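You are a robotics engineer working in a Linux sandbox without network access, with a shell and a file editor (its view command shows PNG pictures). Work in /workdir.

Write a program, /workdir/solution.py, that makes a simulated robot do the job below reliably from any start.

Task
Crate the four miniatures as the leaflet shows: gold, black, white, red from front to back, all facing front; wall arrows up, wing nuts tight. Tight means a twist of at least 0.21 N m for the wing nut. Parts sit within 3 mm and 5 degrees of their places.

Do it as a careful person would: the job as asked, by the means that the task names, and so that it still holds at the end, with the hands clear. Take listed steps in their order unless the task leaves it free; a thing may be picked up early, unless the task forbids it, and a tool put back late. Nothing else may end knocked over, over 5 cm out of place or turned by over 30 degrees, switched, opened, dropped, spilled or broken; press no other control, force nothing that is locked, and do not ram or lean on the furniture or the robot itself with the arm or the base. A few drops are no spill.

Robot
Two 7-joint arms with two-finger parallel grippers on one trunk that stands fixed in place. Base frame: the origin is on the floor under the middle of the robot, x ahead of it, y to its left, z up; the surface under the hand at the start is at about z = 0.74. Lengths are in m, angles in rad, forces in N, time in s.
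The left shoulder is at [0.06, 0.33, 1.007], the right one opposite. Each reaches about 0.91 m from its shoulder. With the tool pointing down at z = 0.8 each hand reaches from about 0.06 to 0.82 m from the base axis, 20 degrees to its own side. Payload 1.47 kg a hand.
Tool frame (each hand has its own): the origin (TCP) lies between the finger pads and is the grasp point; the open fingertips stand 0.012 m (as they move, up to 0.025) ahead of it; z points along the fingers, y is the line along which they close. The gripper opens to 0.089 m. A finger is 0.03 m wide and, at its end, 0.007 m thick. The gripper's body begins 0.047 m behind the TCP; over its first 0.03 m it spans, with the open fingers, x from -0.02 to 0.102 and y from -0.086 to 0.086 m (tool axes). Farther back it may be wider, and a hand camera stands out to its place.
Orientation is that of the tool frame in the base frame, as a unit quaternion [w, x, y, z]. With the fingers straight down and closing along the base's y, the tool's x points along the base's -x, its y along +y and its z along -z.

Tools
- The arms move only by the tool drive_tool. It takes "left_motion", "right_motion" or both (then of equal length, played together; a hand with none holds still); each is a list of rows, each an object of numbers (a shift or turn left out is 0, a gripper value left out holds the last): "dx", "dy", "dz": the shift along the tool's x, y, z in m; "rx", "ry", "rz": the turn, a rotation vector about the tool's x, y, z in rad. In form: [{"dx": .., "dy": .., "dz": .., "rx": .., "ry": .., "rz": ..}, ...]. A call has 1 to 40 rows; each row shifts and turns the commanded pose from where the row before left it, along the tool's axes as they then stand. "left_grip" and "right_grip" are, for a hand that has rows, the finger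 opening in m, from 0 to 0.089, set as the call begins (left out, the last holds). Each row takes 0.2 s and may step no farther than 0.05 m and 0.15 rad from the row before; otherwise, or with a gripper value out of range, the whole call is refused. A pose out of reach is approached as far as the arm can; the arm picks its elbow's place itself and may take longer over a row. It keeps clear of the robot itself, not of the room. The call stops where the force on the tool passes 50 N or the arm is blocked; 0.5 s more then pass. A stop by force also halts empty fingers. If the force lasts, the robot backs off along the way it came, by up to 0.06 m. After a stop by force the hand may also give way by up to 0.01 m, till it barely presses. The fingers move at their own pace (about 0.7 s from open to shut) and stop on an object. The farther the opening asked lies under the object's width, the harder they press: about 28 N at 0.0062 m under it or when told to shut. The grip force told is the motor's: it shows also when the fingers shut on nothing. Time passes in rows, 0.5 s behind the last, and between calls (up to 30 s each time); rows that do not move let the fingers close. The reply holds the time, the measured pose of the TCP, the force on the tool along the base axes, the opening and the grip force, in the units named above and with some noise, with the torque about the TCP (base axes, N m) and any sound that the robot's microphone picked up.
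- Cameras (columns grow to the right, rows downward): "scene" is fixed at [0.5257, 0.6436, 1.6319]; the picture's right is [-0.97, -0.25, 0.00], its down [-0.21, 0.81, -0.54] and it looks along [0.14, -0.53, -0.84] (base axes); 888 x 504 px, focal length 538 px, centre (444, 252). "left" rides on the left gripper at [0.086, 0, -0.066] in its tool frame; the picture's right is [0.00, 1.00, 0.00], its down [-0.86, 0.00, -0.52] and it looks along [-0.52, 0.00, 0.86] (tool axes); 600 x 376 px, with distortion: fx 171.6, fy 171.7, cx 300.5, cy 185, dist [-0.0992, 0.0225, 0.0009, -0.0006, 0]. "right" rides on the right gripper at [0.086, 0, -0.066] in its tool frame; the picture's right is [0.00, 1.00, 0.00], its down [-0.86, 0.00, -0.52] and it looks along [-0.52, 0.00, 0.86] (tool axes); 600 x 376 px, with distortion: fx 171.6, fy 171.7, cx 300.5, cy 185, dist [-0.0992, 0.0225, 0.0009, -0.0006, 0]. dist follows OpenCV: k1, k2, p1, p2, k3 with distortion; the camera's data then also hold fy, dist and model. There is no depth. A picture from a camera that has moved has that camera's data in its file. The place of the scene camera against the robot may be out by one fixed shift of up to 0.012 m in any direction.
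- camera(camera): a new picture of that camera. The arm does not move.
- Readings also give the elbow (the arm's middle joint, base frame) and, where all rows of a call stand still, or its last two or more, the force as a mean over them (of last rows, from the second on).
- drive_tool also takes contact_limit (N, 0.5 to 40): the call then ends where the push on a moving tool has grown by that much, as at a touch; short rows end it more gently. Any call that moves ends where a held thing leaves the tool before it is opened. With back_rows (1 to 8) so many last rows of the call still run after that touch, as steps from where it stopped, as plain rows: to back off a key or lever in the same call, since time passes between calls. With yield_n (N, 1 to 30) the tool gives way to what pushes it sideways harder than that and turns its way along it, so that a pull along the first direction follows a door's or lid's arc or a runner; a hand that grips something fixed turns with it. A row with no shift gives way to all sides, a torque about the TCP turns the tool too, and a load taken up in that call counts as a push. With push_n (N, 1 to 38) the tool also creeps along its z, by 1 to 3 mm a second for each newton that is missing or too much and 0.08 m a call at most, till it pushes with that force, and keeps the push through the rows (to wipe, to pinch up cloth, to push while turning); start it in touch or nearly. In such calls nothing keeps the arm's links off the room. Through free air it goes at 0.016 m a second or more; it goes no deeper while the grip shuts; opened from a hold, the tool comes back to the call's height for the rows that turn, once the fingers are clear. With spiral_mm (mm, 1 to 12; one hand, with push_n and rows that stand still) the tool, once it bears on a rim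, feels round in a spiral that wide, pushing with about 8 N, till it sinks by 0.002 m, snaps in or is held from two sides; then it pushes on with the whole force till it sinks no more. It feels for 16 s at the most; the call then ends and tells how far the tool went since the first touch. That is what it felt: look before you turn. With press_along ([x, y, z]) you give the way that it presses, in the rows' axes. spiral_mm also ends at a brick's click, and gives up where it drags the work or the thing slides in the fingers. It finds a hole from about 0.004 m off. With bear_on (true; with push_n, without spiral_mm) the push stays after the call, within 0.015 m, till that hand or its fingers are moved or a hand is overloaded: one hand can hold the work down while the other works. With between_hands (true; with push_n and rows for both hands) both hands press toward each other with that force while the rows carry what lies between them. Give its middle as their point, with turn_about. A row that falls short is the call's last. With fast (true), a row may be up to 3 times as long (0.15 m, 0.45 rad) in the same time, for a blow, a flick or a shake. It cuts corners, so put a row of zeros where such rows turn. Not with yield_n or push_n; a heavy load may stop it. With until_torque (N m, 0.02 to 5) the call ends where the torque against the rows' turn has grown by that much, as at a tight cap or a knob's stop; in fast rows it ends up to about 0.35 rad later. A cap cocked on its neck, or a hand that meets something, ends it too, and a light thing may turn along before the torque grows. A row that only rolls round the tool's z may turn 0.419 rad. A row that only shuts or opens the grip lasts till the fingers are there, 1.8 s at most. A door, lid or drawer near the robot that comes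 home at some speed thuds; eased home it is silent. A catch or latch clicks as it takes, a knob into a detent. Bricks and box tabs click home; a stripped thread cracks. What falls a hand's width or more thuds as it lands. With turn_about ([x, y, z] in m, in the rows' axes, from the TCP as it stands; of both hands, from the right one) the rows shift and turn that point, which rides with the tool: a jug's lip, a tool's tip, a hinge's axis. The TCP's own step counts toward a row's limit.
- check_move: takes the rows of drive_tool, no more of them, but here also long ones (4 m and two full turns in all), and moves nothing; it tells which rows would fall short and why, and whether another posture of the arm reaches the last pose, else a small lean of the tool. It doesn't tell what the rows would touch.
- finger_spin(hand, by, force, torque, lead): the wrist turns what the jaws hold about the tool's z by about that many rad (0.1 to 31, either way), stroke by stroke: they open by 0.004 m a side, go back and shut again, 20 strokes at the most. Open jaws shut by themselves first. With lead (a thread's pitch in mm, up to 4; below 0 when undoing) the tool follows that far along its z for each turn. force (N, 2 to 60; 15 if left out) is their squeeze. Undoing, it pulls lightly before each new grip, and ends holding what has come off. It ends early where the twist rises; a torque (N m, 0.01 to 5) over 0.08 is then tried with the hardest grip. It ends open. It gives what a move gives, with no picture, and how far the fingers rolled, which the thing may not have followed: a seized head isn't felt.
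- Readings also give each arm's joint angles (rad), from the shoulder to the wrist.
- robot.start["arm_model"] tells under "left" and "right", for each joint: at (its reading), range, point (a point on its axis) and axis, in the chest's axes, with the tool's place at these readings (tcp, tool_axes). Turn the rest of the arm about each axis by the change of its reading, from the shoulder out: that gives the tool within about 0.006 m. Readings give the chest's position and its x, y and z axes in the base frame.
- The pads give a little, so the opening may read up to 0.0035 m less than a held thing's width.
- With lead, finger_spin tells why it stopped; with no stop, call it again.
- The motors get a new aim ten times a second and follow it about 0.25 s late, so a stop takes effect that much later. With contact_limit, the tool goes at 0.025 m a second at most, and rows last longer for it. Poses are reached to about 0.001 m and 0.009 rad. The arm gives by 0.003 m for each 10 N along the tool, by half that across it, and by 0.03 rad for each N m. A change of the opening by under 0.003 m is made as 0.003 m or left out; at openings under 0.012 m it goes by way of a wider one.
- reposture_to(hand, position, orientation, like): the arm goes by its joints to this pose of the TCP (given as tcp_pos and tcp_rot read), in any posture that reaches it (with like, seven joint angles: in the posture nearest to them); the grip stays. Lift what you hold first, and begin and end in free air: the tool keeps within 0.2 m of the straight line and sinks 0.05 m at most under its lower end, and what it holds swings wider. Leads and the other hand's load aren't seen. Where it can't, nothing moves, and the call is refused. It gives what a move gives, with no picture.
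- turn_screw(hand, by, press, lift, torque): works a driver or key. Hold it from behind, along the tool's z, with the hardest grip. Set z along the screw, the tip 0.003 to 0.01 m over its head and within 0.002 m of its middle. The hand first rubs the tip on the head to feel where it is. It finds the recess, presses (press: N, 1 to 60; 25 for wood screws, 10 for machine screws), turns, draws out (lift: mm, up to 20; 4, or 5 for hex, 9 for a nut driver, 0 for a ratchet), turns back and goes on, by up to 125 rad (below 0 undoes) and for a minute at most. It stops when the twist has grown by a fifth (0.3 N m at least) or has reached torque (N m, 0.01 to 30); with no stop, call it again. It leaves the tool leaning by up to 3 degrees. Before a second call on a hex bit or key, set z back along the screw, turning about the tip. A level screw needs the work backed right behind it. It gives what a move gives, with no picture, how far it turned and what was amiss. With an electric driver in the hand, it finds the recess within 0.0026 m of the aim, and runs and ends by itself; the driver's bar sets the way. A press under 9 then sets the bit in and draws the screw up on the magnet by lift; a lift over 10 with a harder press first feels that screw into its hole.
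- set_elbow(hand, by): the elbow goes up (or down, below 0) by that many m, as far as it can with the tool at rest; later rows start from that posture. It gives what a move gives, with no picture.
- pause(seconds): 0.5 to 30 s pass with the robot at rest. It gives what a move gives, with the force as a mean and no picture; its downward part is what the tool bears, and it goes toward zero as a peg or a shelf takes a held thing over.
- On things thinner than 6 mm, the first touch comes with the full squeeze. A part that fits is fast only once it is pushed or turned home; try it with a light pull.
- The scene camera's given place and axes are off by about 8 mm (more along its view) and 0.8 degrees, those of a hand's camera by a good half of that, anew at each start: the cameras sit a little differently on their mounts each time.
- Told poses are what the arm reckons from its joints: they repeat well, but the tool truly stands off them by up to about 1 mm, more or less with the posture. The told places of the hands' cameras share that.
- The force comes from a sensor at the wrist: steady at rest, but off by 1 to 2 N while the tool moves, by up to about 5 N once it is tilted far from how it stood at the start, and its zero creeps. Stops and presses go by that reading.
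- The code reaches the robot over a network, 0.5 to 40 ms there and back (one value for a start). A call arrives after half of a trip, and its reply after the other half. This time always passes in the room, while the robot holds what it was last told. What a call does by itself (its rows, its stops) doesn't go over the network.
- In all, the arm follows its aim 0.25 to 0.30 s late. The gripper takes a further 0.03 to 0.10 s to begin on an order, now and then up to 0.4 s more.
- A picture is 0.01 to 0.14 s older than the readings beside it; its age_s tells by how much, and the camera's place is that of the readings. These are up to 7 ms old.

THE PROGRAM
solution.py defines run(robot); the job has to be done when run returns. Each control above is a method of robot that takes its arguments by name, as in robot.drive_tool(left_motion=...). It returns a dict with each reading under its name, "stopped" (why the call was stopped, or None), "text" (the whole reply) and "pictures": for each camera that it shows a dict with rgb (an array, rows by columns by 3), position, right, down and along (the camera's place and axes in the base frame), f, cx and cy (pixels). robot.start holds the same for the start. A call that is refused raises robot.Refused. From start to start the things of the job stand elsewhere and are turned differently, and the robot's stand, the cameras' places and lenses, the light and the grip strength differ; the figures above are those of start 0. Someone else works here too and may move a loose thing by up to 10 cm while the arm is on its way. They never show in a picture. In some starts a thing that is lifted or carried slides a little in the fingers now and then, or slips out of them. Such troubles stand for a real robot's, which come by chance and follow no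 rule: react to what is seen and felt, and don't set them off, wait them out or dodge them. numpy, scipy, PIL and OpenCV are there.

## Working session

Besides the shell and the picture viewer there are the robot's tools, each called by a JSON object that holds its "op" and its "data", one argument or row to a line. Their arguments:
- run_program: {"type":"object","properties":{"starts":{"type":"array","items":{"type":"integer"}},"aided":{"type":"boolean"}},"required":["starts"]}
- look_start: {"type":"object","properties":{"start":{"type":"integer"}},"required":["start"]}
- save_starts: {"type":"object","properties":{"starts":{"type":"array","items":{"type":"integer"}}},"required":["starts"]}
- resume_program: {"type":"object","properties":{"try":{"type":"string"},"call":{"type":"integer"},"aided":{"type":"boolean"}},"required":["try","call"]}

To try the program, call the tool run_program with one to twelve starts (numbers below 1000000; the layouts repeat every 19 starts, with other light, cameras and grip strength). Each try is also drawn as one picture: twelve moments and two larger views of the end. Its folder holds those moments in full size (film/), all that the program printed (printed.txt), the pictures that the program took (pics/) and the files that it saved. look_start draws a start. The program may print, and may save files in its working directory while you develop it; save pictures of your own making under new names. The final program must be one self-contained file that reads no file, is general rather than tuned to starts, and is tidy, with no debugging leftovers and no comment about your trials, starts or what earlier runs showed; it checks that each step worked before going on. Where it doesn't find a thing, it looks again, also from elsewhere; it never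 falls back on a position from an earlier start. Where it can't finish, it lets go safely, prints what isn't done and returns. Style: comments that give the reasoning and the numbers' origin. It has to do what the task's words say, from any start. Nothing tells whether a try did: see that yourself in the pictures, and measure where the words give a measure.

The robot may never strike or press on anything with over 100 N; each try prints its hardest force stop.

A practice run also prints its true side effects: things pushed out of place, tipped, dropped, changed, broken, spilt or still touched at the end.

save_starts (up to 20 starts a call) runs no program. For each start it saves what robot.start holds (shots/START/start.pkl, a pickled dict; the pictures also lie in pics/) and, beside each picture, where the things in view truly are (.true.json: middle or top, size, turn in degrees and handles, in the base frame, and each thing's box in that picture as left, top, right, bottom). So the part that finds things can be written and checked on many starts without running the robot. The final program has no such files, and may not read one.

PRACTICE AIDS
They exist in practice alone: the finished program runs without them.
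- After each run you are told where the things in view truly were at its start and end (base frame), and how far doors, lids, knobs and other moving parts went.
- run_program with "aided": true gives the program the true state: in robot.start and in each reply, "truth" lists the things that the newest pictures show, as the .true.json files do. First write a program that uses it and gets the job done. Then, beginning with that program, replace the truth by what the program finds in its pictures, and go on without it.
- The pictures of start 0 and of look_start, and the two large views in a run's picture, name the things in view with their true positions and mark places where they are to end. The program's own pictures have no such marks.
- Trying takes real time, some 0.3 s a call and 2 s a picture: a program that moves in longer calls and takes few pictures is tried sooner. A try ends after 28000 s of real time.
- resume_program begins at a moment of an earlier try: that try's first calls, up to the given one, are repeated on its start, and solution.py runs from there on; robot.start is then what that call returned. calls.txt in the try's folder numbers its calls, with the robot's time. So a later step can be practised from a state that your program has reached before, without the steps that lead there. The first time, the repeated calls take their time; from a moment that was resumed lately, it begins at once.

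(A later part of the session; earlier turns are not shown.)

```bash
cd /workdir && cat src/10_geometry.py src/20_shapes.py
```

```text
"""Crates four framed miniatures as the leaflet shows.

Leaflet order: black combs, miniatures, blue combs, walls, lid, battens, wing nuts.

Every part has a small solid model.  The hand cameras are calibrated against the
crate and their own fingers, and a part's pose comes from fitting its model's edges
to the pictures: where it lies, how it sits in the fingers, and where it ended up.
The crate stands loose and slides under about 2 N, so it is measured anew before
each placement and parts are lowered by feel.

Lengths are in m; sizes of parts are written in mm and were measured from rectified
close-ups.  A pose is a 4x4 matrix.
"""
import collections
import copy
import functools
import itertools

import cv2
import numpy as np
from scipy.spatial import ConvexHull
from scipy.spatial.transform import Rotation

MM = 0.001
DEG = np.pi / 180


# ------------------------------------------------------------------ poses

def shift(x=0.0, y=0.0, z=0.0):
    pose = np.eye(4)
    pose[:3, 3] = x, y, z
    return pose


def turn(x=0.0, y=0.0, z=0.0):
    """The pose that turns by this rotation vector."""
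    pose = np.eye(4)
    pose[:3, :3] = cv2.Rodrigues(np.array([x, y, z], float))[0]
    return pose


def nudge(six):
    """Three shifts and a rotation vector as a pose."""
    return shift(*six[:3]) @ turn(*six[3:])


def as_six(pose):
    return np.r_[pose[:3, 3], Rotation.from_matrix(pose[:3, :3]).as_rotvec()]


def inverse(pose):
    back = np.eye(4)
    back[:3, :3] = pose[:3, :3].T
    back[:3, 3] = -pose[:3, 3] @ pose[:3, :3]
    return back


def apply(pose, points):
    return np.asarray(points, float) @ pose[:3, :3].T + pose[:3, 3]


def flat(x, y, z, yaw):
    return shift(x, y, z) @ turn(z=yaw)


def yaw_of(pose):
    return np.arctan2(pose[1, 0], pose[0, 0])


def wrap(angle):
    return (angle + np.pi) % (2 * np.pi) - np.pi


def gap(a, b):
    """Distance and angle between two poses."""
    six = as_six(inverse(a) @ b)
    return np.linalg.norm(six[:3]), np.linalg.norm(six[3:])


def unit(vectors):
    return vectors / np.maximum(np.linalg.norm(vectors, axis=-1, keepdims=True), 1e-12)


# ------------------------------------------------------------------ solid models

class Solid:
    """A convex body: its face planes and its edges with the two faces that meet there."""

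    def __init__(self, corners_mm, smooth=False, drawn=True):
        self.corners = np.array(corners_mm, float) * MM
        hull = ConvexHull(self.corners)
        self.planes = np.unique(hull.equations.round(7), axis=0)
        self.edges, self.drawn = [], drawn
        for face, others in enumerate(hull.neighbors):
            for k, other in enumerate(others):
                n1, n2 = hull.equations[face, :3], hull.equations[other, :3]
                if other > face and n1 @ n2 < 0.999:
                    a, b = self.corners[np.delete(hull.simplices[face], k)]
                    # A facet's edge on a round surface shows only as its outline.
                    self.edges.append((a, b, n1, n2, smooth and n1 @ n2 > 0.8))
        # Points along all edges, for finding collisions.
        self.skin = np.vstack([np.linspace(a, b, 2 + int(min(np.linalg.norm(b - a) / (5 * MM), 60)))
                               for a, b, *_ in self.edges[::3 if smooth else 1]])


def box(xs, ys, zs, **options):
    return Solid(list(itertools.product(xs, ys, zs)), **options)


def slab(outline_xz, ys, **options):
    return Solid([(x, y, z) for x, z in outline_xz for y in ys], **options)


def rod(x, y, radius, zs):
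    angles = np.arange(20) * np.pi / 10
    return Solid([(x + radius * np.cos(a), y + radius * np.sin(a), z) for a in angles for z in zs],
                 smooth=True)


def ring(x, y, z, radius, up=1):
    """The rim of a hole in a level face, as edges."""
    rim = [np.array([x + radius * np.cos(a), y + radius * np.sin(a), z]) * MM
           for a in np.arange(13) * np.pi / 6]
    normal = np.array([0.0, 0.0, up])
    return [(a, b, normal, normal, False) for a, b in zip(rim, rim[1:])]


def line(a, b, normal):
    """A border between two colours on a flat face, as an edge."""
    normal = np.array(normal, float)
    return [(np.array(a) * MM, np.array(b) * MM, normal, normal, False)]


class Shape:
    """Solids and marks, with points sampled along all edges that can show."""

    def __init__(self, solids, marks=(), spacing=3.0):
        self.solids = solids
        most = max(len(s.planes) for s in solids)
        self.planes = np.array([np.pad(s.planes, ((0, most - len(s.planes)), (0, 0)), "edge")
                                for s in solids])
        self.low = np.array([s.corners.min(0) for s in solids])
        self.high = np.array([s.corners.max(0) for s in solids])
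        self.corners = np.vstack([s.corners for s in solids])
        self.skin = np.vstack([s.skin for s in solids])
        self.bounds = np.array([self.low.min(0), self.high.max(0)])
        edges, rows = [e for s in solids if s.drawn for e in s.edges] + list(marks), []
        for number, (a, b, n1, n2, outline) in enumerate(edges):
            count = int(np.ceil(np.linalg.norm(b - a) / (spacing * MM)))
            rows += [np.r_[a + (b - a) * (i + 0.5) / count, unit(b - a), n1, n2, outline, number]
                     for i in range(count)]
        rows = np.array(rows).reshape(-1, 14)
        # Where solids join, an edge is left only if they don't continue each other's faces:
        # of the three free quadrants round it, none or two are filled.
        points, n1, n2 = rows[:, :3], rows[:, 6:9], rows[:, 9:12]
        out, side = unit(n1 + n2) * 0.2 * MM, unit(n1 - n2) * 0.2 * MM
        filled = [self.clearance(points + d, MM) < 0 for d in (side - 0.3 * out, -side - 0.3 * out, out)]
        rows = rows[(np.sum(filled, axis=0) % 2 == 0) | (np.abs(n1 - n2).sum(1) == 0)]
        self.points, self.along, self.n1, self.n2 = (rows[:, k:k + 3] for k in (0, 3, 6, 9))
        self.outline_only, self.edge = rows[:, 12] > 0, rows[:, 13].astype(int)

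    def clearance(self, points, far=0.1):
        """At least how far each point lies outside (below 0: inside), up to far."""
        found = np.full(len(points), far)
        near = np.nonzero(np.maximum(self.bounds[0] - points, points - self.bounds[1]).max(1) < far)[0]
        apart = np.maximum(self.low - points[near, None], points[near, None] - self.high)
        point, solid = np.nonzero(apart.max(2) < far)
        planes = self.planes[solid]
        over = (np.einsum("npk,nk->np", planes[..., :3], points[near[point]]) + planes[..., 3]).max(1, initial=-1)
        boxed = np.linalg.norm(apart[point, solid].clip(0), axis=1)
        np.minimum.at(found, near[point], np.where(boxed > 0, np.maximum(over, boxed), over))
        return found

    def hides(self, eye, points, margin=-0.1 * MM):
        """Which of the points are hidden from the eye (both in the shape's own frame)."""
        rays = points - eye
        rays[np.abs(rays) < 1e-9] = 1e-9
        near = (self.low - abs(margin) - eye)[None] / rays[:, None]
        far = (self.high + abs(margin) - eye)[None] / rays[:, None]
        point, solid = np.nonzero(np.minimum(near, far).max(2).clip(0) < np.maximum(near, far).min(2).clip(None, 1))
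        planes = self.planes[solid]
        start = planes[..., :3] @ eye + planes[..., 3] - margin
        slope = np.einsum("npk,nk->np", planes[..., :3], rays[point])
        cross = -start / np.where(np.abs(slope) < 1e-12, 1e-12, slope)
        enter = np.where(slope <= -1e-12, cross, 0).max(1, initial=0)
        leave = np.where(slope > -1e-12, cross, 1).min(1, initial=1)
        hidden = np.zeros(len(points), bool)
        hidden[point[enter < leave]] = True
        return hidden


SIDES = (-1, 1)
CORNERS = list(itertools.product(SIDES, SIDES))

# Heights over the crate's feet, and places from its middle (mm); x runs front to back.
FLOOR, POST_TOP, STUD_TOP = 22.0, 134.0, 163.5
CHANNEL, GROOVE, STUD = 40.0, 76.5, 80.5
SLOTS = (-48.0, -16.0, 16.0, 48.0)
COMB_BACK, FRAME_HEIGHT, LID_THICK, BATTEN_THICK = 10.0, 90.0, 5.0, 12.0
NUT_BODY = 8.0


def crate_shape():
    solids = [box((-88, 88), (-88, 88), (12, FLOOR))]
    posts = (FLOOR, POST_TOP)
    for sx, sy in CORNERS:
        solids += [box((58 * sx, 88 * sx), (58 * sy, 88 * sy), (0, 12)),
                   box((73.6 * sx, 88 * sx), (73.6 * sy, 88 * sy), posts),
                   box((68 * sx, 73.6 * sx), (79.6 * sy, 88 * sy), posts),
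                   box((79.6 * sx, 88 * sx), (68 * sy, 73.6 * sy), posts),
                   box((68 * sx, 73.4 * sx), (68 * sy, 73.4 * sy), posts),
                   rod(STUD * sx, STUD * sy, 3, (POST_TOP, STUD_TOP - 0.5)),
                   box((-60, 60), (CHANNEL * sy + 14.4 * sx, CHANNEL * sy + 19.4 * sx), (FLOOR, FLOOR + 5)),
                   box((67.5 * sx, 72.5 * sx), (CHANNEL * sy - 13, CHANNEL * sy + 13), (FLOOR, FLOOR + 5))]
    return Shape(solids)


@functools.lru_cache(maxsize=None)
def comb_shape(kind, width=26):
    """A back with five teeth whose tips are chamfered by 2 mm toward the slots.
    It is of foam, and in a grip it narrows to the jaws' opening over its whole length."""
    def level(z):
        return z if kind == "black comb" else height - z

    height, ys = (26 if kind == "black comb" else 24), (-width / 2, width / 2)
    solids = [box((-66, 66), ys, (level(0), level(COMB_BACK)))]
    for middle in (-64, -32, 0, 32, 64):
        outline = [(np.clip(middle + side * half, -66, 66), level(z)) for side in SIDES
                   for half, z in ((9, COMB_BACK), (9, height - 3), (7, height))]
        solids.append(slab(outline, ys))
    return Shape(solids)


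def frame_shape():
    """The picture faces -y and lies sunk in a moulding that is rounded off; the back has a brown panel."""
    marks = [e for y, x, z, side in ((6.6, 53, 31, 1), (-2, 52, 31, -1))
             for rim in [[(-x, y, 45 - z), (x, y, 45 - z), (x, y, 45 + z), (-x, y, 45 + z)]]
             for k in range(4) for e in line(rim[k - 1], rim[k], (0, side, 0))]
    return Shape([box((-66, 66), (-5.6, 6.6), (0, FRAME_HEIGHT)), box((-62, 62), (-6.5, -5.6), (4, 86), drawn=False)], marks)


def lid_shape():
    holes = [e for sx, sy in CORNERS for e in ring(STUD * sx, STUD * sy, LID_THICK, 4)]
    return Shape([box((-89, 89), (-89, 89), (0, LID_THICK)), box((-44, 44), (-10, 10), (LID_THICK, 28))], holes)


def batten_shape():
    holes = [e for side in SIDES for e in ring(STUD * side, 0, BATTEN_THICK, 3.8)]
    return Shape([box((-90, 90), (-9, 9), (0, BATTEN_THICK))], holes)


def nut_shape():
    wing = [(5.5, 1), (14.5, 7), (16, 16), (14.5, 18), (10, 18), (5, 8)]
    wings = [slab([(x * side, z) for x, z in wing], (-1.25, 1.25)) for side in SIDES]
    return Shape([rod(0, 0, 6.8, (0, NUT_BODY))] + wings, ring(0, 0, NUT_BODY, 3.2) + ring(0, 0, 0, 3.2, -1),
                 spacing=1.5)


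# The board's frame lies in the middle of its green mat; the racks are pairs of cleats on it.
MAT, BOARD_RIM, BOARD_THICK = (156.7, 422.0), 8.0, 9.0
RACK_X, FRAME_RACK_Y, WALL_RACK_Y = (-120.0, -40.0, 40.0, 120.0), 185.0, 350.0


def board_shape():
    x1, y1 = np.add(MAT, BOARD_RIM)
    solids = [box((-x1, x1), (-y1, y1), (-BOARD_THICK, 0), drawn=False)]
    for x, side in itertools.product(RACK_X, SIDES):
        solids += [box((x + 7 * side, x + 15 * side), (FRAME_RACK_Y - 40, FRAME_RACK_Y + 40), (0, 13)),
                   box((x + 3 * side, x + 11 * side), (WALL_RACK_Y - 45, WALL_RACK_Y + 45), (0, 19))]
    mat = [(MAT[0] * sx, MAT[1] * sy, 0) for sx, sy in ((-1, -1), (1, -1), (1, 1), (-1, 1))]
    return Shape(solids, [e for k in range(4) for e in line(mat[k - 1], mat[k], (0, 0, 1))], spacing=5.0)


# Each part's frame: origin under its middle, x along its length, y across the grip, z up.
SHAPES = {
    "board": board_shape(),
    "crate": crate_shape(),
    "black comb": comb_shape("black comb"),
    "blue comb": comb_shape("blue comb"),
    "miniature": frame_shape(),
    "wall": Shape([box((-73, 73), (-2.5, 2.5), (0, 112))]),
    "lid": lid_shape(),
    "batten": batten_shape(),
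    "nut": nut_shape(),
}


def tip_reach(opening):
    """How far the fingertips stand ahead of the TCP: they swing on 55 mm links,
    which gives the stated 12 mm when open and 25 mm when nearly shut."""
    return np.sqrt(0.055 ** 2 - (opening / 2 - 0.009) ** 2) - 0.030


@functools.lru_cache(maxsize=None)
def gripper_at(half, tip, camera):
    solids = [Solid([(x * sx, y * sy, z) for sx, sy in CORNERS
                     for x, y, z in ((24, 52, -45), (40, 52, -160))], drawn=False)]
    if camera:      # with its stalk, and the block on the other side
        solids += [slab(((75, -72), (96, -60), (108, -81), (87, -94)), (-13, 13), drawn=False),
                   slab(((30, -125), (30, -108), (75, -76), (80, -88)), (-5, 5), drawn=False),
                   box((-56, -25), (-22, 22), (-120, -78), drawn=False)]
    for side in SIDES:
        def out(*ys):
            return [side * (half + y) for y in ys]

        knuckle = (list(itertools.product((-16, 16), out(1, 16), (tip - 38, tip - 58)))
                   + list(itertools.product((-10, 10), out(np.clip(88 - half, 42, 51)), (tip - 64, tip - 84)))
                   + list(itertools.product((-16, 16), (side * 15, side * 35), (-50,))))
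        solids += [box((-15, 15), out(0, 7), (tip - 38, tip)),
                   box((-12, 12), out(7, 13), (tip - 38, tip - 12), drawn=False),
                   Solid(knuckle, drawn=False)]
    return Shape(solids, spacing=2.0)


def gripper_shape(opening, camera=True):
    """The gripper in the tool's frame; only the pads' edges are sharp enough to fit."""
    opening = round(max(opening, 0.0) * 4000) / 4000
    return gripper_at(opening / 2 / MM, tip_reach(opening) / MM, camera)
```

```bash
cd /workdir && cat src/30_fit.py src/40_arm.py
```

```text
# ------------------------------------------------------------------ fitting models to pictures

class Thing:
    """Something with a pose: a part in the base frame, or fixed to the tool of the hand
    that holds it.  A camera's mount is a thing without a shape."""

    def __init__(self, kind, pose, shape=None):
        self.kind, self.pose, self.hand = kind, pose, None
        self.shape = shape or SHAPES.get(kind)
        self.colour = self.boxed = self.box = None
        self.move = None        # the last move that was begun with it
        self.origin = None      # where it was last picked up
        self.seat = None        # once it is packed, its pose in the crate's frame
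        self.vague = kind == "nut"      # it needs a closer look before it is grasped
        self.turns = 0.0        # how far a nut has been screwed on

    @property
    def middle(self):
        return apply(self.pose, self.shape.bounds.mean(0))

    @property
    def extent(self):
        """The lowest and highest corner of an upright box round it."""
        if self.boxed is not self.pose:
            corners = apply(self.pose, self.shape.corners)
            self.boxed, self.box = self.pose, (corners.min(0), corners.max(0))
        return self.box

    def distance(self, points):
        """At least how far the nearest of the points lies outside it, up to 0.05 m."""
        return self.shape.clearance(apply(inverse(self.pose), points), 0.05).min()


def about_middle(thing, turned):
    """A turn about a thing's middle, in its own frame."""
    middle = shift(*thing.shape.bounds.mean(0))
    return middle @ turned @ inverse(middle)


class View:
    """A hand camera's picture, with the tool's pose and the gripper as it then stood."""

    def __init__(self, picture, hand, mount, tool, opening):
        self.rgb = picture["rgb"].astype(np.float32)
        self.hand, self.mount, self.tool = hand, mount, tool
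        self.likely = self.own = None
        self.watched = None     # the other hand's view of the same moment, if this one looks at its work
        self.focal = np.array([picture["f"], picture.get("fy", picture["f"])])
        # The told centre counts from the picture's corner, array indices from a pixel's middle.
        self.centre = np.array([picture["cx"], picture["cy"]]) - 0.5
        self.lens = np.array(picture.get("dist", np.zeros(5)), float)
        # Without the camera's own housing, which would hide everything.
        self.gripper = Thing("gripper", np.eye(4), gripper_shape(opening, camera=False))
        self.gripper.hand = hand

    @property
    def camera(self):
        return self.tool @ self.mount.pose

    def to_camera(self, thing, pose=None):
        pose = thing.pose if pose is None else pose
        if thing.hand == self.hand:
            return inverse(self.mount.pose) @ pose
        return inverse(self.camera) @ (self.watched.tool @ pose if thing.hand else pose)

    def project(self, points):
        """Pixels of points in the camera's frame; those beside or behind it fall far outside."""
        depth = np.maximum(points[..., 2], 1e-4)
        x, y = (np.clip(points[..., k] / depth, -5, 5) for k in (0, 1))
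        k1, k2, p1, p2, k3 = self.lens
        r2 = x * x + y * y
        radial = 1 + r2 * (k1 + r2 * (k2 + r2 * k3))
        bent = np.stack([x * radial + 2 * p1 * x * y + p2 * (r2 + 2 * x * x),
                         y * radial + p1 * (r2 + 2 * y * y) + 2 * p2 * x * y], -1)
        return bent * self.focal + self.centre

    def pixels(self, points):
        """Pixels of points in the base frame."""
        return self.project(apply(inverse(self.camera), points))

    def inside(self, pixels, border=4):
        return ((pixels >= border) & (pixels < np.array(self.rgb.shape[1::-1]) - border)).all(-1)

    def colours(self, pixels, image=None):
        image = self.rgb if image is None else image
        grid = pixels.astype(np.float32).reshape(len(pixels), -1, 2)
        found = cv2.remap(image, grid, None, cv2.INTER_LINEAR, borderMode=cv2.BORDER_REPLICATE)
        return found.reshape(pixels.shape[:-1] + image.shape[2:])

    def hidden(self, points, things, but=None):
        """Which points (camera frame) lie behind a gripper or one of the things."""
        hidden = np.zeros(len(points), bool)
        for thing in [view.gripper for view in (self, self.watched) if view] + list(things):
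            if thing.hand not in (None, self.hand) and not self.watched:
                continue
            back = inverse(self.to_camera(thing))
            # The gripper's model is rough, so it hides a little more than its size.
            margin = 1.5 * MM if thing.kind == "gripper" and thing is not but else -0.1 * MM
            hidden |= thing.shape.hides(back[:3, 3], apply(back, points), margin)
        return hidden

    def outline(self, thing, pose=None, grow=0):
        """A mask of the pixels that a thing covers."""
        mask, seen = np.zeros(self.rgb.shape[:2], np.uint8), self.to_camera(thing, pose)
        for solid in thing.shape.solids:
            points = apply(seen, solid.skin)
            points = points[np.hypot(points[:, 0], points[:, 1]) < 3 * points[:, 2]]
            if len(points) > 2:
                hull = cv2.convexHull(np.int32(self.project(points) * 16))
                cv2.fillConvexPoly(mask, hull, 1, shift=4)
        return cv2.dilate(mask, np.ones((2 * grow + 1,) * 2, np.uint8)) > 0

    def covered(self, things):
        """A mask of the pixels that the gripper or one of the things covers."""
        if self.own is None:
            self.own = self.outline(self.gripper, grow=5)
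        return np.any([self.own] + [self.outline(t, grow=1) for t in things], axis=0)

    def edge_points(self, thing, things):
        """The numbers of the thing's edge points that this picture shows."""
        shape, seen = thing.shape, self.to_camera(thing)
        sight = unit(inverse(seen)[:3, 3] - shape.points)
        f1, f2 = (sight * shape.n1).sum(1), (sight * shape.n2).sum(1)
        points = apply(seen, shape.points)
        shown = np.where(shape.outline_only, f1 * f2 < 0, np.maximum(f1, f2) > 0.05)
        shown &= self.inside(self.project(points)) & (np.abs((sight * shape.along).sum(1)) < 0.995)
        chosen = np.nonzero(shown)[0]
        others = [t for t in things if t is not thing] + [thing] * (thing is not self.gripper)
        # A mark may lie a little sunk in its face, so it is tested 10 mm nearer to the eye.
        points -= 0.01 * unit(points) * (shape.n1 == shape.n2).all(1, keepdims=True)
        return chosen[~self.hidden(points[chosen], others, but=thing)]


class Edges:
    """One thing's edge points in one picture, each with the colour steps found across it."""

    STEP = 0.5      # px between the samples of a profile
    CHOICES = 4     # steps kept for each point

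    def __init__(self, view, thing, things, reach):
        self.view, self.thing = view, thing
        shape, seen = thing.shape, view.to_camera(thing)
        chosen = view.edge_points(thing, things)
        here = view.project(apply(seen, shape.points[chosen]))
        ahead = view.project(apply(seen, shape.points[chosen] + 0.1 * MM * shape.along[chosen]))
        self.chosen, self.points, self.start = chosen, shape.points[chosen], here
        tangent = unit(ahead - here)
        self.normal = tangent[:, ::-1] * (1, -1)
        self.offsets = self.strength = np.zeros((0, self.CHOICES))
        if len(chosen):
            self.search(tangent, reach)

    def search(self, tangent, reach):
        across = np.arange(-reach - 1.5, reach + 1.6, self.STEP)
        grid = (self.start[:, None, None] + across[None, :, None, None] * self.normal[:, None, None]
                + np.array([-1.2, 0, 1.2])[None, None, :, None] * tangent[:, None, None])
        profile = self.view.colours(grid).mean(2)
        # The step over 2 px, as a share of the brightness there: shade then counts like light.
        rise = np.linalg.norm(profile[:, 4:] - profile[:, :-4], axis=2)
        rise += np.linalg.norm(profile[:, 3:-1] - profile[:, 1:-3], axis=2)
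        left, mid, right = rise[:, :-2], rise[:, 1:-1], rise[:, 2:]
        share = np.where((mid > left) & (mid >= right), mid, 0) / (profile[:, 3:-3].sum(2) + 90)
        best = np.argsort(-share, axis=1)[:, :self.CHOICES]
        left, mid, right, share = (np.take_along_axis(a, best, 1) for a in (left, mid, right, share))
        peak = 0.5 * (left - right) / np.minimum(left - 2 * mid + right, -1e-6)
        self.offsets = across[3:-3][best] + self.STEP * peak.clip(-0.5, 0.5)
        # Grain and wood figure give shares of about 0.02, true edges 0.05 to 0.5.
        self.strength = share ** 2 / (share ** 2 + 0.05 ** 2)

    def misfit(self, width):
        """Each point's distance (px) from its likeliest step, that step's weight, and
        how the distance changes as the point moves in the camera's frame."""
        points = apply(self.view.to_camera(self.thing), self.points)
        moved = self.view.project(points[:, None] + np.r_[np.zeros((1, 3)), 1e-5 * np.eye(3)])
        across = ((moved - self.start[:, None]) * self.normal[:, None]).sum(2)
        errors = across[:, :1] - self.offsets
        weights = self.strength / (1 + (errors / width) ** 2) ** 2
        best = weights.argmax(1)[:, None]
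        return (np.take_along_axis(errors, best, 1)[:, 0], np.take_along_axis(weights, best, 1)[:, 0],
                (across[:, 1:] - across[:, :1]) / 1e-5, points)


def fit(views, targets, free, things, reaches=(6, 3, 2)):
    """Moves the free things until the targets' edges lie on the pictures' colour steps.

    free maps each thing that may move to how far it is expected to (three shifts and three
    turns in its own frame; 0 holds one still).  A packed target that isn't free rides on the
    crate.  things may hide edges.  reaches are the search widths (px) of the rounds.  Returns
    for each target the share of its shown edge points that found a step, and their number."""
    riders = [t for t in targets if t.seat is not None and t not in free]
    order = list(free)
    slack = np.concatenate([np.array(free[t], float) for t in order]) if order else np.zeros(0)
    loose = slack > 0
    first = [t.pose for t in order]
    for reach in reaches:
        groups = [Edges(view, target, things, reach) for view in views for target in targets
                  if target.kind != "gripper" or target is view.gripper]
        groups = [g for g in groups if len(g.points)]
        for width in np.geomspace(reach, max(reach / 3, 0.8), 5 if order else 0):
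            normal = np.diag(1 / slack[loose] ** 2)
            drift = np.concatenate([as_six(inverse(a) @ t.pose) for a, t in zip(first, order)])
            pull = drift[loose] / slack[loose] ** 2
            for group in groups:
                errors, weights, slope, points = group.misfit(width)
                rates = np.zeros((len(errors), len(slack)))
                for k, thing in enumerate(order):
                    if thing is group.thing or thing.kind == "crate" and group.thing in riders:
                        seen = group.view.to_camera(thing)
                        own = slope @ seen[:3, :3]
                        rates[:, 6 * k:6 * k + 6] = np.c_[own, np.cross(apply(inverse(seen), points), own)]
                    elif thing is group.view.mount:
                        rates[:, 6 * k:6 * k + 6] = -np.c_[slope, np.cross(points, slope)]
                rates = rates[:, loose]
                normal += rates.T @ (rates * weights[:, None]) / width ** 2
                pull += rates.T @ (errors * weights) / width ** 2
            step = np.zeros(len(slack))
            step[loose] = -np.linalg.solve(normal, pull)
            for k, thing in enumerate(order):
                thing.pose = thing.pose @ nudge(step[6 * k:6 * k + 6])
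                for rider in riders if thing.kind == "crate" else ():
                    rider.pose = thing.pose @ rider.seat
    support = []
    for target in targets:
        weights = np.concatenate([g.misfit(1.5)[1] for g in groups if g.thing is target] + [[]])
        support.append((weights.sum() / max(len(weights), 1), len(weights)))
    return support


# ------------------------------------------------------------------ the arms

# The hand camera's place on the tool as the robot tells it; calibration corrects it.
TOLD_MOUNT = shift(0.0864, 0, -0.066) @ turn(-0.426, -0.4256, 1.528)
OPEN = 0.089
ROW_KEYS = ("dx", "dy", "dz", "rx", "ry", "rz")


def pointing_down(point, yaw, lean=0.0):
    """A tool pose with the camera on the side that yaw names; lean lifts that side."""
    return flat(*point, yaw) @ turn(x=np.pi) @ turn(y=lean)


def between(a, b, share):
    """The pose that far along the straight way from a to b."""
    pose = a @ turn(*share * as_six(inverse(a) @ b)[3:])
    pose[:3, 3] = a[:3, 3] + share * (b[:3, 3] - a[:3, 3])
    return pose


class Linkage:
    """An arm's joints, from the robot's own arm model."""

    MOVING = [0, 1, 3, 4, 5, 6]     # the third joint stays at 0, which keeps the elbow upright
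    STRAIGHTEST = 0.65              # the elbow is straight at 0.4 rad, and stiff to steer near it

    def __init__(self, start, hand):
        model, chest = start["arm_model"][hand], np.array(start["chest axes"]).T
        self.at, self.range = np.array(model["at"]), np.array(model["range"])
        self.points = np.array(model["point"]) @ chest.T + start["chest position"]
        self.axes = unit(np.array(model["axis"]) @ chest.T)
        self.tool = np.eye(4)
        self.tool[:3, :3] = Rotation.from_matrix(chest @ np.array(model["tool_axes"]).T).as_matrix()
        self.tool[:3, 3] = chest @ model["tcp"] + start["chest position"]
        self.shoulder = self.points[1]
        # The wrist lies behind the TCP and beside the tool's axis, at most a stretched arm from the shoulder.
        wrist = apply(inverse(self.tool), self.points[5])
        self.behind, self.beside = wrist[2], np.hypot(*wrist[:2])
        self.stretch = np.linalg.norm(self.forward(self.STRAIGHTEST * np.eye(7)[3])[1][5] - self.shoulder)
        self.wrist_up = -np.sign(self.axes[6] @ self.tool[:3, 2])

    def forward(self, angles):
        """The tool's pose, and each joint's place and axis."""
        turned, moved = np.eye(3), np.zeros(3)
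        points, axes = np.empty((7, 3)), np.empty((7, 3))
        for k, change in enumerate(angles - self.at):
            points[k], axes[k] = turned @ self.points[k] + moved, turned @ self.axes[k]
            turned = turned @ cv2.Rodrigues(self.axes[k] * change)[0]
            moved = points[k] - turned @ self.points[k]
        pose = np.eye(4)
        pose[:3, :3], pose[:3, 3] = turned @ self.tool[:3, :3], turned @ self.tool[:3, 3] + moved
        return pose, points, axes

    def bulges(self, angles):
        """Balls (middle, radius) that cover the links; the elbow's motor stands out by 0.125 m."""
        _, points, axes = self.forward(angles)
        balls = [np.r_[points[joint] + share * (points[joint + 1] - points[joint]) + side * aside * axes[axis], radius]
                 for joint, share, axis, aside, radius in ((1, 0.0, 1, 0.03, 0.07), (1, 0.6, 1, 0.02, 0.06),
                                                           (3, 0.0, 3, 0.065, 0.06), (3, 0.35, 3, 0.05, 0.05),
                                                           (3, 0.7, 3, 0.01, 0.05), (5, 0.0, 5, 0.03, 0.052),
                                                           (5, 1.0, 5, 0.0, 0.045))
                 for side in SIDES]
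        return np.array(balls + [np.r_[points[6] + up * axes[6] * self.wrist_up, 0.048] for up in (0.05, 0.1)])

    def may_reach(self, pose):
        """A quick test: the tool doesn't point upward, and the wrist is within the stretched arm's length."""
        x, y, z = apply(inverse(pose), self.shoulder)
        return pose[2, 2] < -0.3 and np.hypot(np.hypot(x, y) - self.beside, z - self.behind) < self.stretch

    def solve(self, pose, near=None):
        """The elbow-up joint angles for a pose, or None where it lies beyond safe reach."""
        if not self.may_reach(pose):
            return None
        if near is None:
            x, y, _ = pose[:3, 3] - 0.2 * pose[:3, 2] - self.shoulder
            bearing, sense = np.arctan2(y, x), np.sign(self.axes[0, 2])
            roll = wrap(bearing - np.arctan2(pose[0, 1], -pose[1, 1]))
            angles = np.array([sense * bearing, 0.2, 0, 1.7, 0, 1.2, sense * roll])
        else:
            angles = near * [1, 1, 0, 1, 1, 1, 1]
        for _ in range(25):
            tool, points, axes = self.forward(angles)
            error = np.r_[pose[:3, 3] - tool[:3, 3], cv2.Rodrigues(pose[:3, :3] @ tool[:3, :3].T)[0].ravel()]
            if np.abs(error).max() < 2e-4:
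                angles[6] = wrap(angles[6]) if near is None else angles[6]
                inside = (angles > self.range[:, 0] + 0.08) & (angles < self.range[:, 1] - 0.08)
                # A straight wrist (0 rad) would make its neighbours spin.
                return angles if inside.all() and angles[3] > self.STRAIGHTEST and angles[5] > 0.15 else None
            rates = np.c_[np.cross(axes, tool[:3, 3] - points), axes][self.MOVING].T
            step = rates.T @ np.linalg.solve(rates @ rates.T + 1e-5 * np.eye(6), error)
            angles[self.MOVING] += step * min(1, 0.4 / np.abs(step).max())
        return None


class Arm:
    """One arm with its gripper and camera."""

    def __init__(self, robot, hand):
        self.robot, self.hand, self.reply = robot, hand, robot.start
        self.linkage = Linkage(robot.start, hand)
        self.mount = Thing("mount", TOLD_MOUNT)
        # The place told with a picture is the finer one; the plain readings lie up to 1 mm off it.
        self.offset = np.zeros(3)
        self.aim = self.pose
        self.held = self.other = None
        self.exit = []      # while the hand is down among the parts, the poses that lead back up
        # Parked, the hand stands high on its own side, out of the other's way.
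        self.side = np.sign(self.linkage.shoulder[1])
        self.park = self.linkage.solve(pointing_down((0.38, 0.36 * self.side, 1.07), max(self.side, 0) * 40 * DEG))
        self.parked, self.parked_hull = False, self.hull(self.park)

    def hull(self, angles):
        """Balls (middle, radius) round the links, the gripper and what it holds."""
        hand = np.array([(0, 0, -0.03, 0.07), (0, 0, -0.11, 0.07), (0.08, 0, -0.08, 0.04)])
        if self.held:
            hand = np.vstack([hand, np.r_[self.held.middle, np.linalg.norm(np.diff(self.held.shape.bounds, axis=0)) / 2]])
        hand[:, :3] = apply(self.linkage.forward(angles)[0], hand[:, :3])
        return np.vstack([self.linkage.bulges(angles), hand])

    def read(self, name):
        return np.array(self.reply[f"{self.hand}_{name}"], float)

    @property
    def pose(self):
        pose = shift(*self.read("tcp_pos") + self.offset)
        pose[:3, :3] = Rotation.from_quat(np.roll(self.read("tcp_rot"), -1)).as_matrix()
        return pose

    @property
    def angles(self):
        return self.read("joint angles")

    @property
    def opening(self):
        return float(self.read("grip_width"))

    def drive(self, poses, opening=None, **options):
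        """Leads the tool through the poses, one a row.  True if nothing stopped it."""
        for first in range(0, len(poses), 40):
            piece = poses[first:first + 40]
            rows = [dict(zip(ROW_KEYS, as_six(inverse(a) @ b).tolist()))
                    for a, b in zip([self.aim] + piece, piece)]
            if opening is not None:
                options[f"{self.hand}_grip"] = float(np.clip(opening, 0, OPEN))
            self.reply = self.robot.drive_tool(**{f"{self.hand}_motion": rows}, **options)
            # Rows count from the last commanded pose, but after a stop from where the tool is.
            distance, angle = gap(piece[-1], self.pose)
            astray = self.reply["stopped"] or distance > 6 * MM or angle > 3 * DEG
            self.aim = self.pose if astray else piece[-1]
            if astray:
                return False
        return True

    def move(self, *goals, step=0.025, **options):
        """Straight moves, ending with two still rows, which give a steady force reading."""
        poses = [self.aim]
        for goal in goals:
            start = poses[-1]
            distance, angle = gap(start, goal)
            count = int(max(distance / step, angle / 0.1)) + 1
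            poses += [between(start, goal, (k + 1) / count) for k in range(count)]
        return self.drive(poses[1:] + [poses[-1]] * 2, **options)

    def retreat(self):
        """Rises into free air alongside the way by which the hand came down."""
        passed = [pose for pose in self.exit if pose[2, 3] < self.aim[2, 3] + 5 * MM] or self.exit[:1]
        goals = [shift(*pose[:2, 3] - passed[-1][:2, 3], pose[2, 3] - self.aim[2, 3]) @ self.aim
                 for pose in self.exit[len(passed):]]
        self.exit = []
        if goals:
            self.move(*goals, step=0.015)

    def roll(self, angle, step=0.4, **options):
        """Turns the tool about its own z, clockwise as seen from the wrist."""
        count = int(abs(angle) / step) + 1
        poses = [self.aim @ turn(z=angle * (k + 1) / count) for k in range(count)]
        return self.drive(poses + [poses[-1]] * 2, **options)

    def centre(self, goal):
        """Brings the tool to a pose as exactly as it goes: the joints settle in steps of about 1 mm,
        but are read finely.  Returns the shift of the aim that this took."""
        extra = np.zeros(3)
        for _ in range(5):
            if not self.move(shift(*extra) @ goal):
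                break
            off = goal[:3, 3] - self.pose[:3, 3]
            if np.linalg.norm(off[:2]) < 0.3 * MM:
                break
            extra = (extra + 0.7 * off).clip(-1.5 * MM, 1.5 * MM)
        return shift(*extra)

    def swing(self, angles):
        """Goes to a posture by its joints.  Rows would let the elbow wander toward the room's wall."""
        goal = self.linkage.forward(angles)[0]
        quaternion = np.roll(Rotation.from_matrix(goal[:3, :3]).as_quat(), 1)
        try:
            self.reply = self.robot.reposture_to(hand=self.hand, position=(goal[:3, 3] - self.offset).tolist(),
                                                 orientation=quaternion.tolist(), like=angles.tolist())
        except self.robot.Refused as refusal:
            note('REFUSED', self.angles, angles, refusal)
            # A long swing may stray too far from the straight line for the robot's liking; its halves don't.
            halved = np.abs(angles - self.angles).max() > 0.5
            return halved and self.swing((self.angles + angles) / 2) and self.swing(angles)
        arrived = not self.reply["stopped"] and gap(goal, self.pose)[0] < 6 * MM
        self.aim = goal if arrived else self.pose
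        return arrived

    def grip(self, opening):
        self.drive([self.aim], opening)

    def look(self):
        return self.view(self.robot.camera(camera=self.hand)["pictures"][self.hand])

    def view(self, picture):
        camera = shift(*picture["position"])
        axes = np.array([picture[k] for k in ("right", "down", "along")]).T
        camera[:3, :3] = Rotation.from_matrix(axes).as_matrix()
        tool = camera @ inverse(TOLD_MOUNT)
        change = tool[:3, 3] - self.pose[:3, 3]
        self.offset, self.aim = self.offset + change, shift(*change) @ self.aim
        return View(picture, self.hand, self.mount, tool, self.opening)
```

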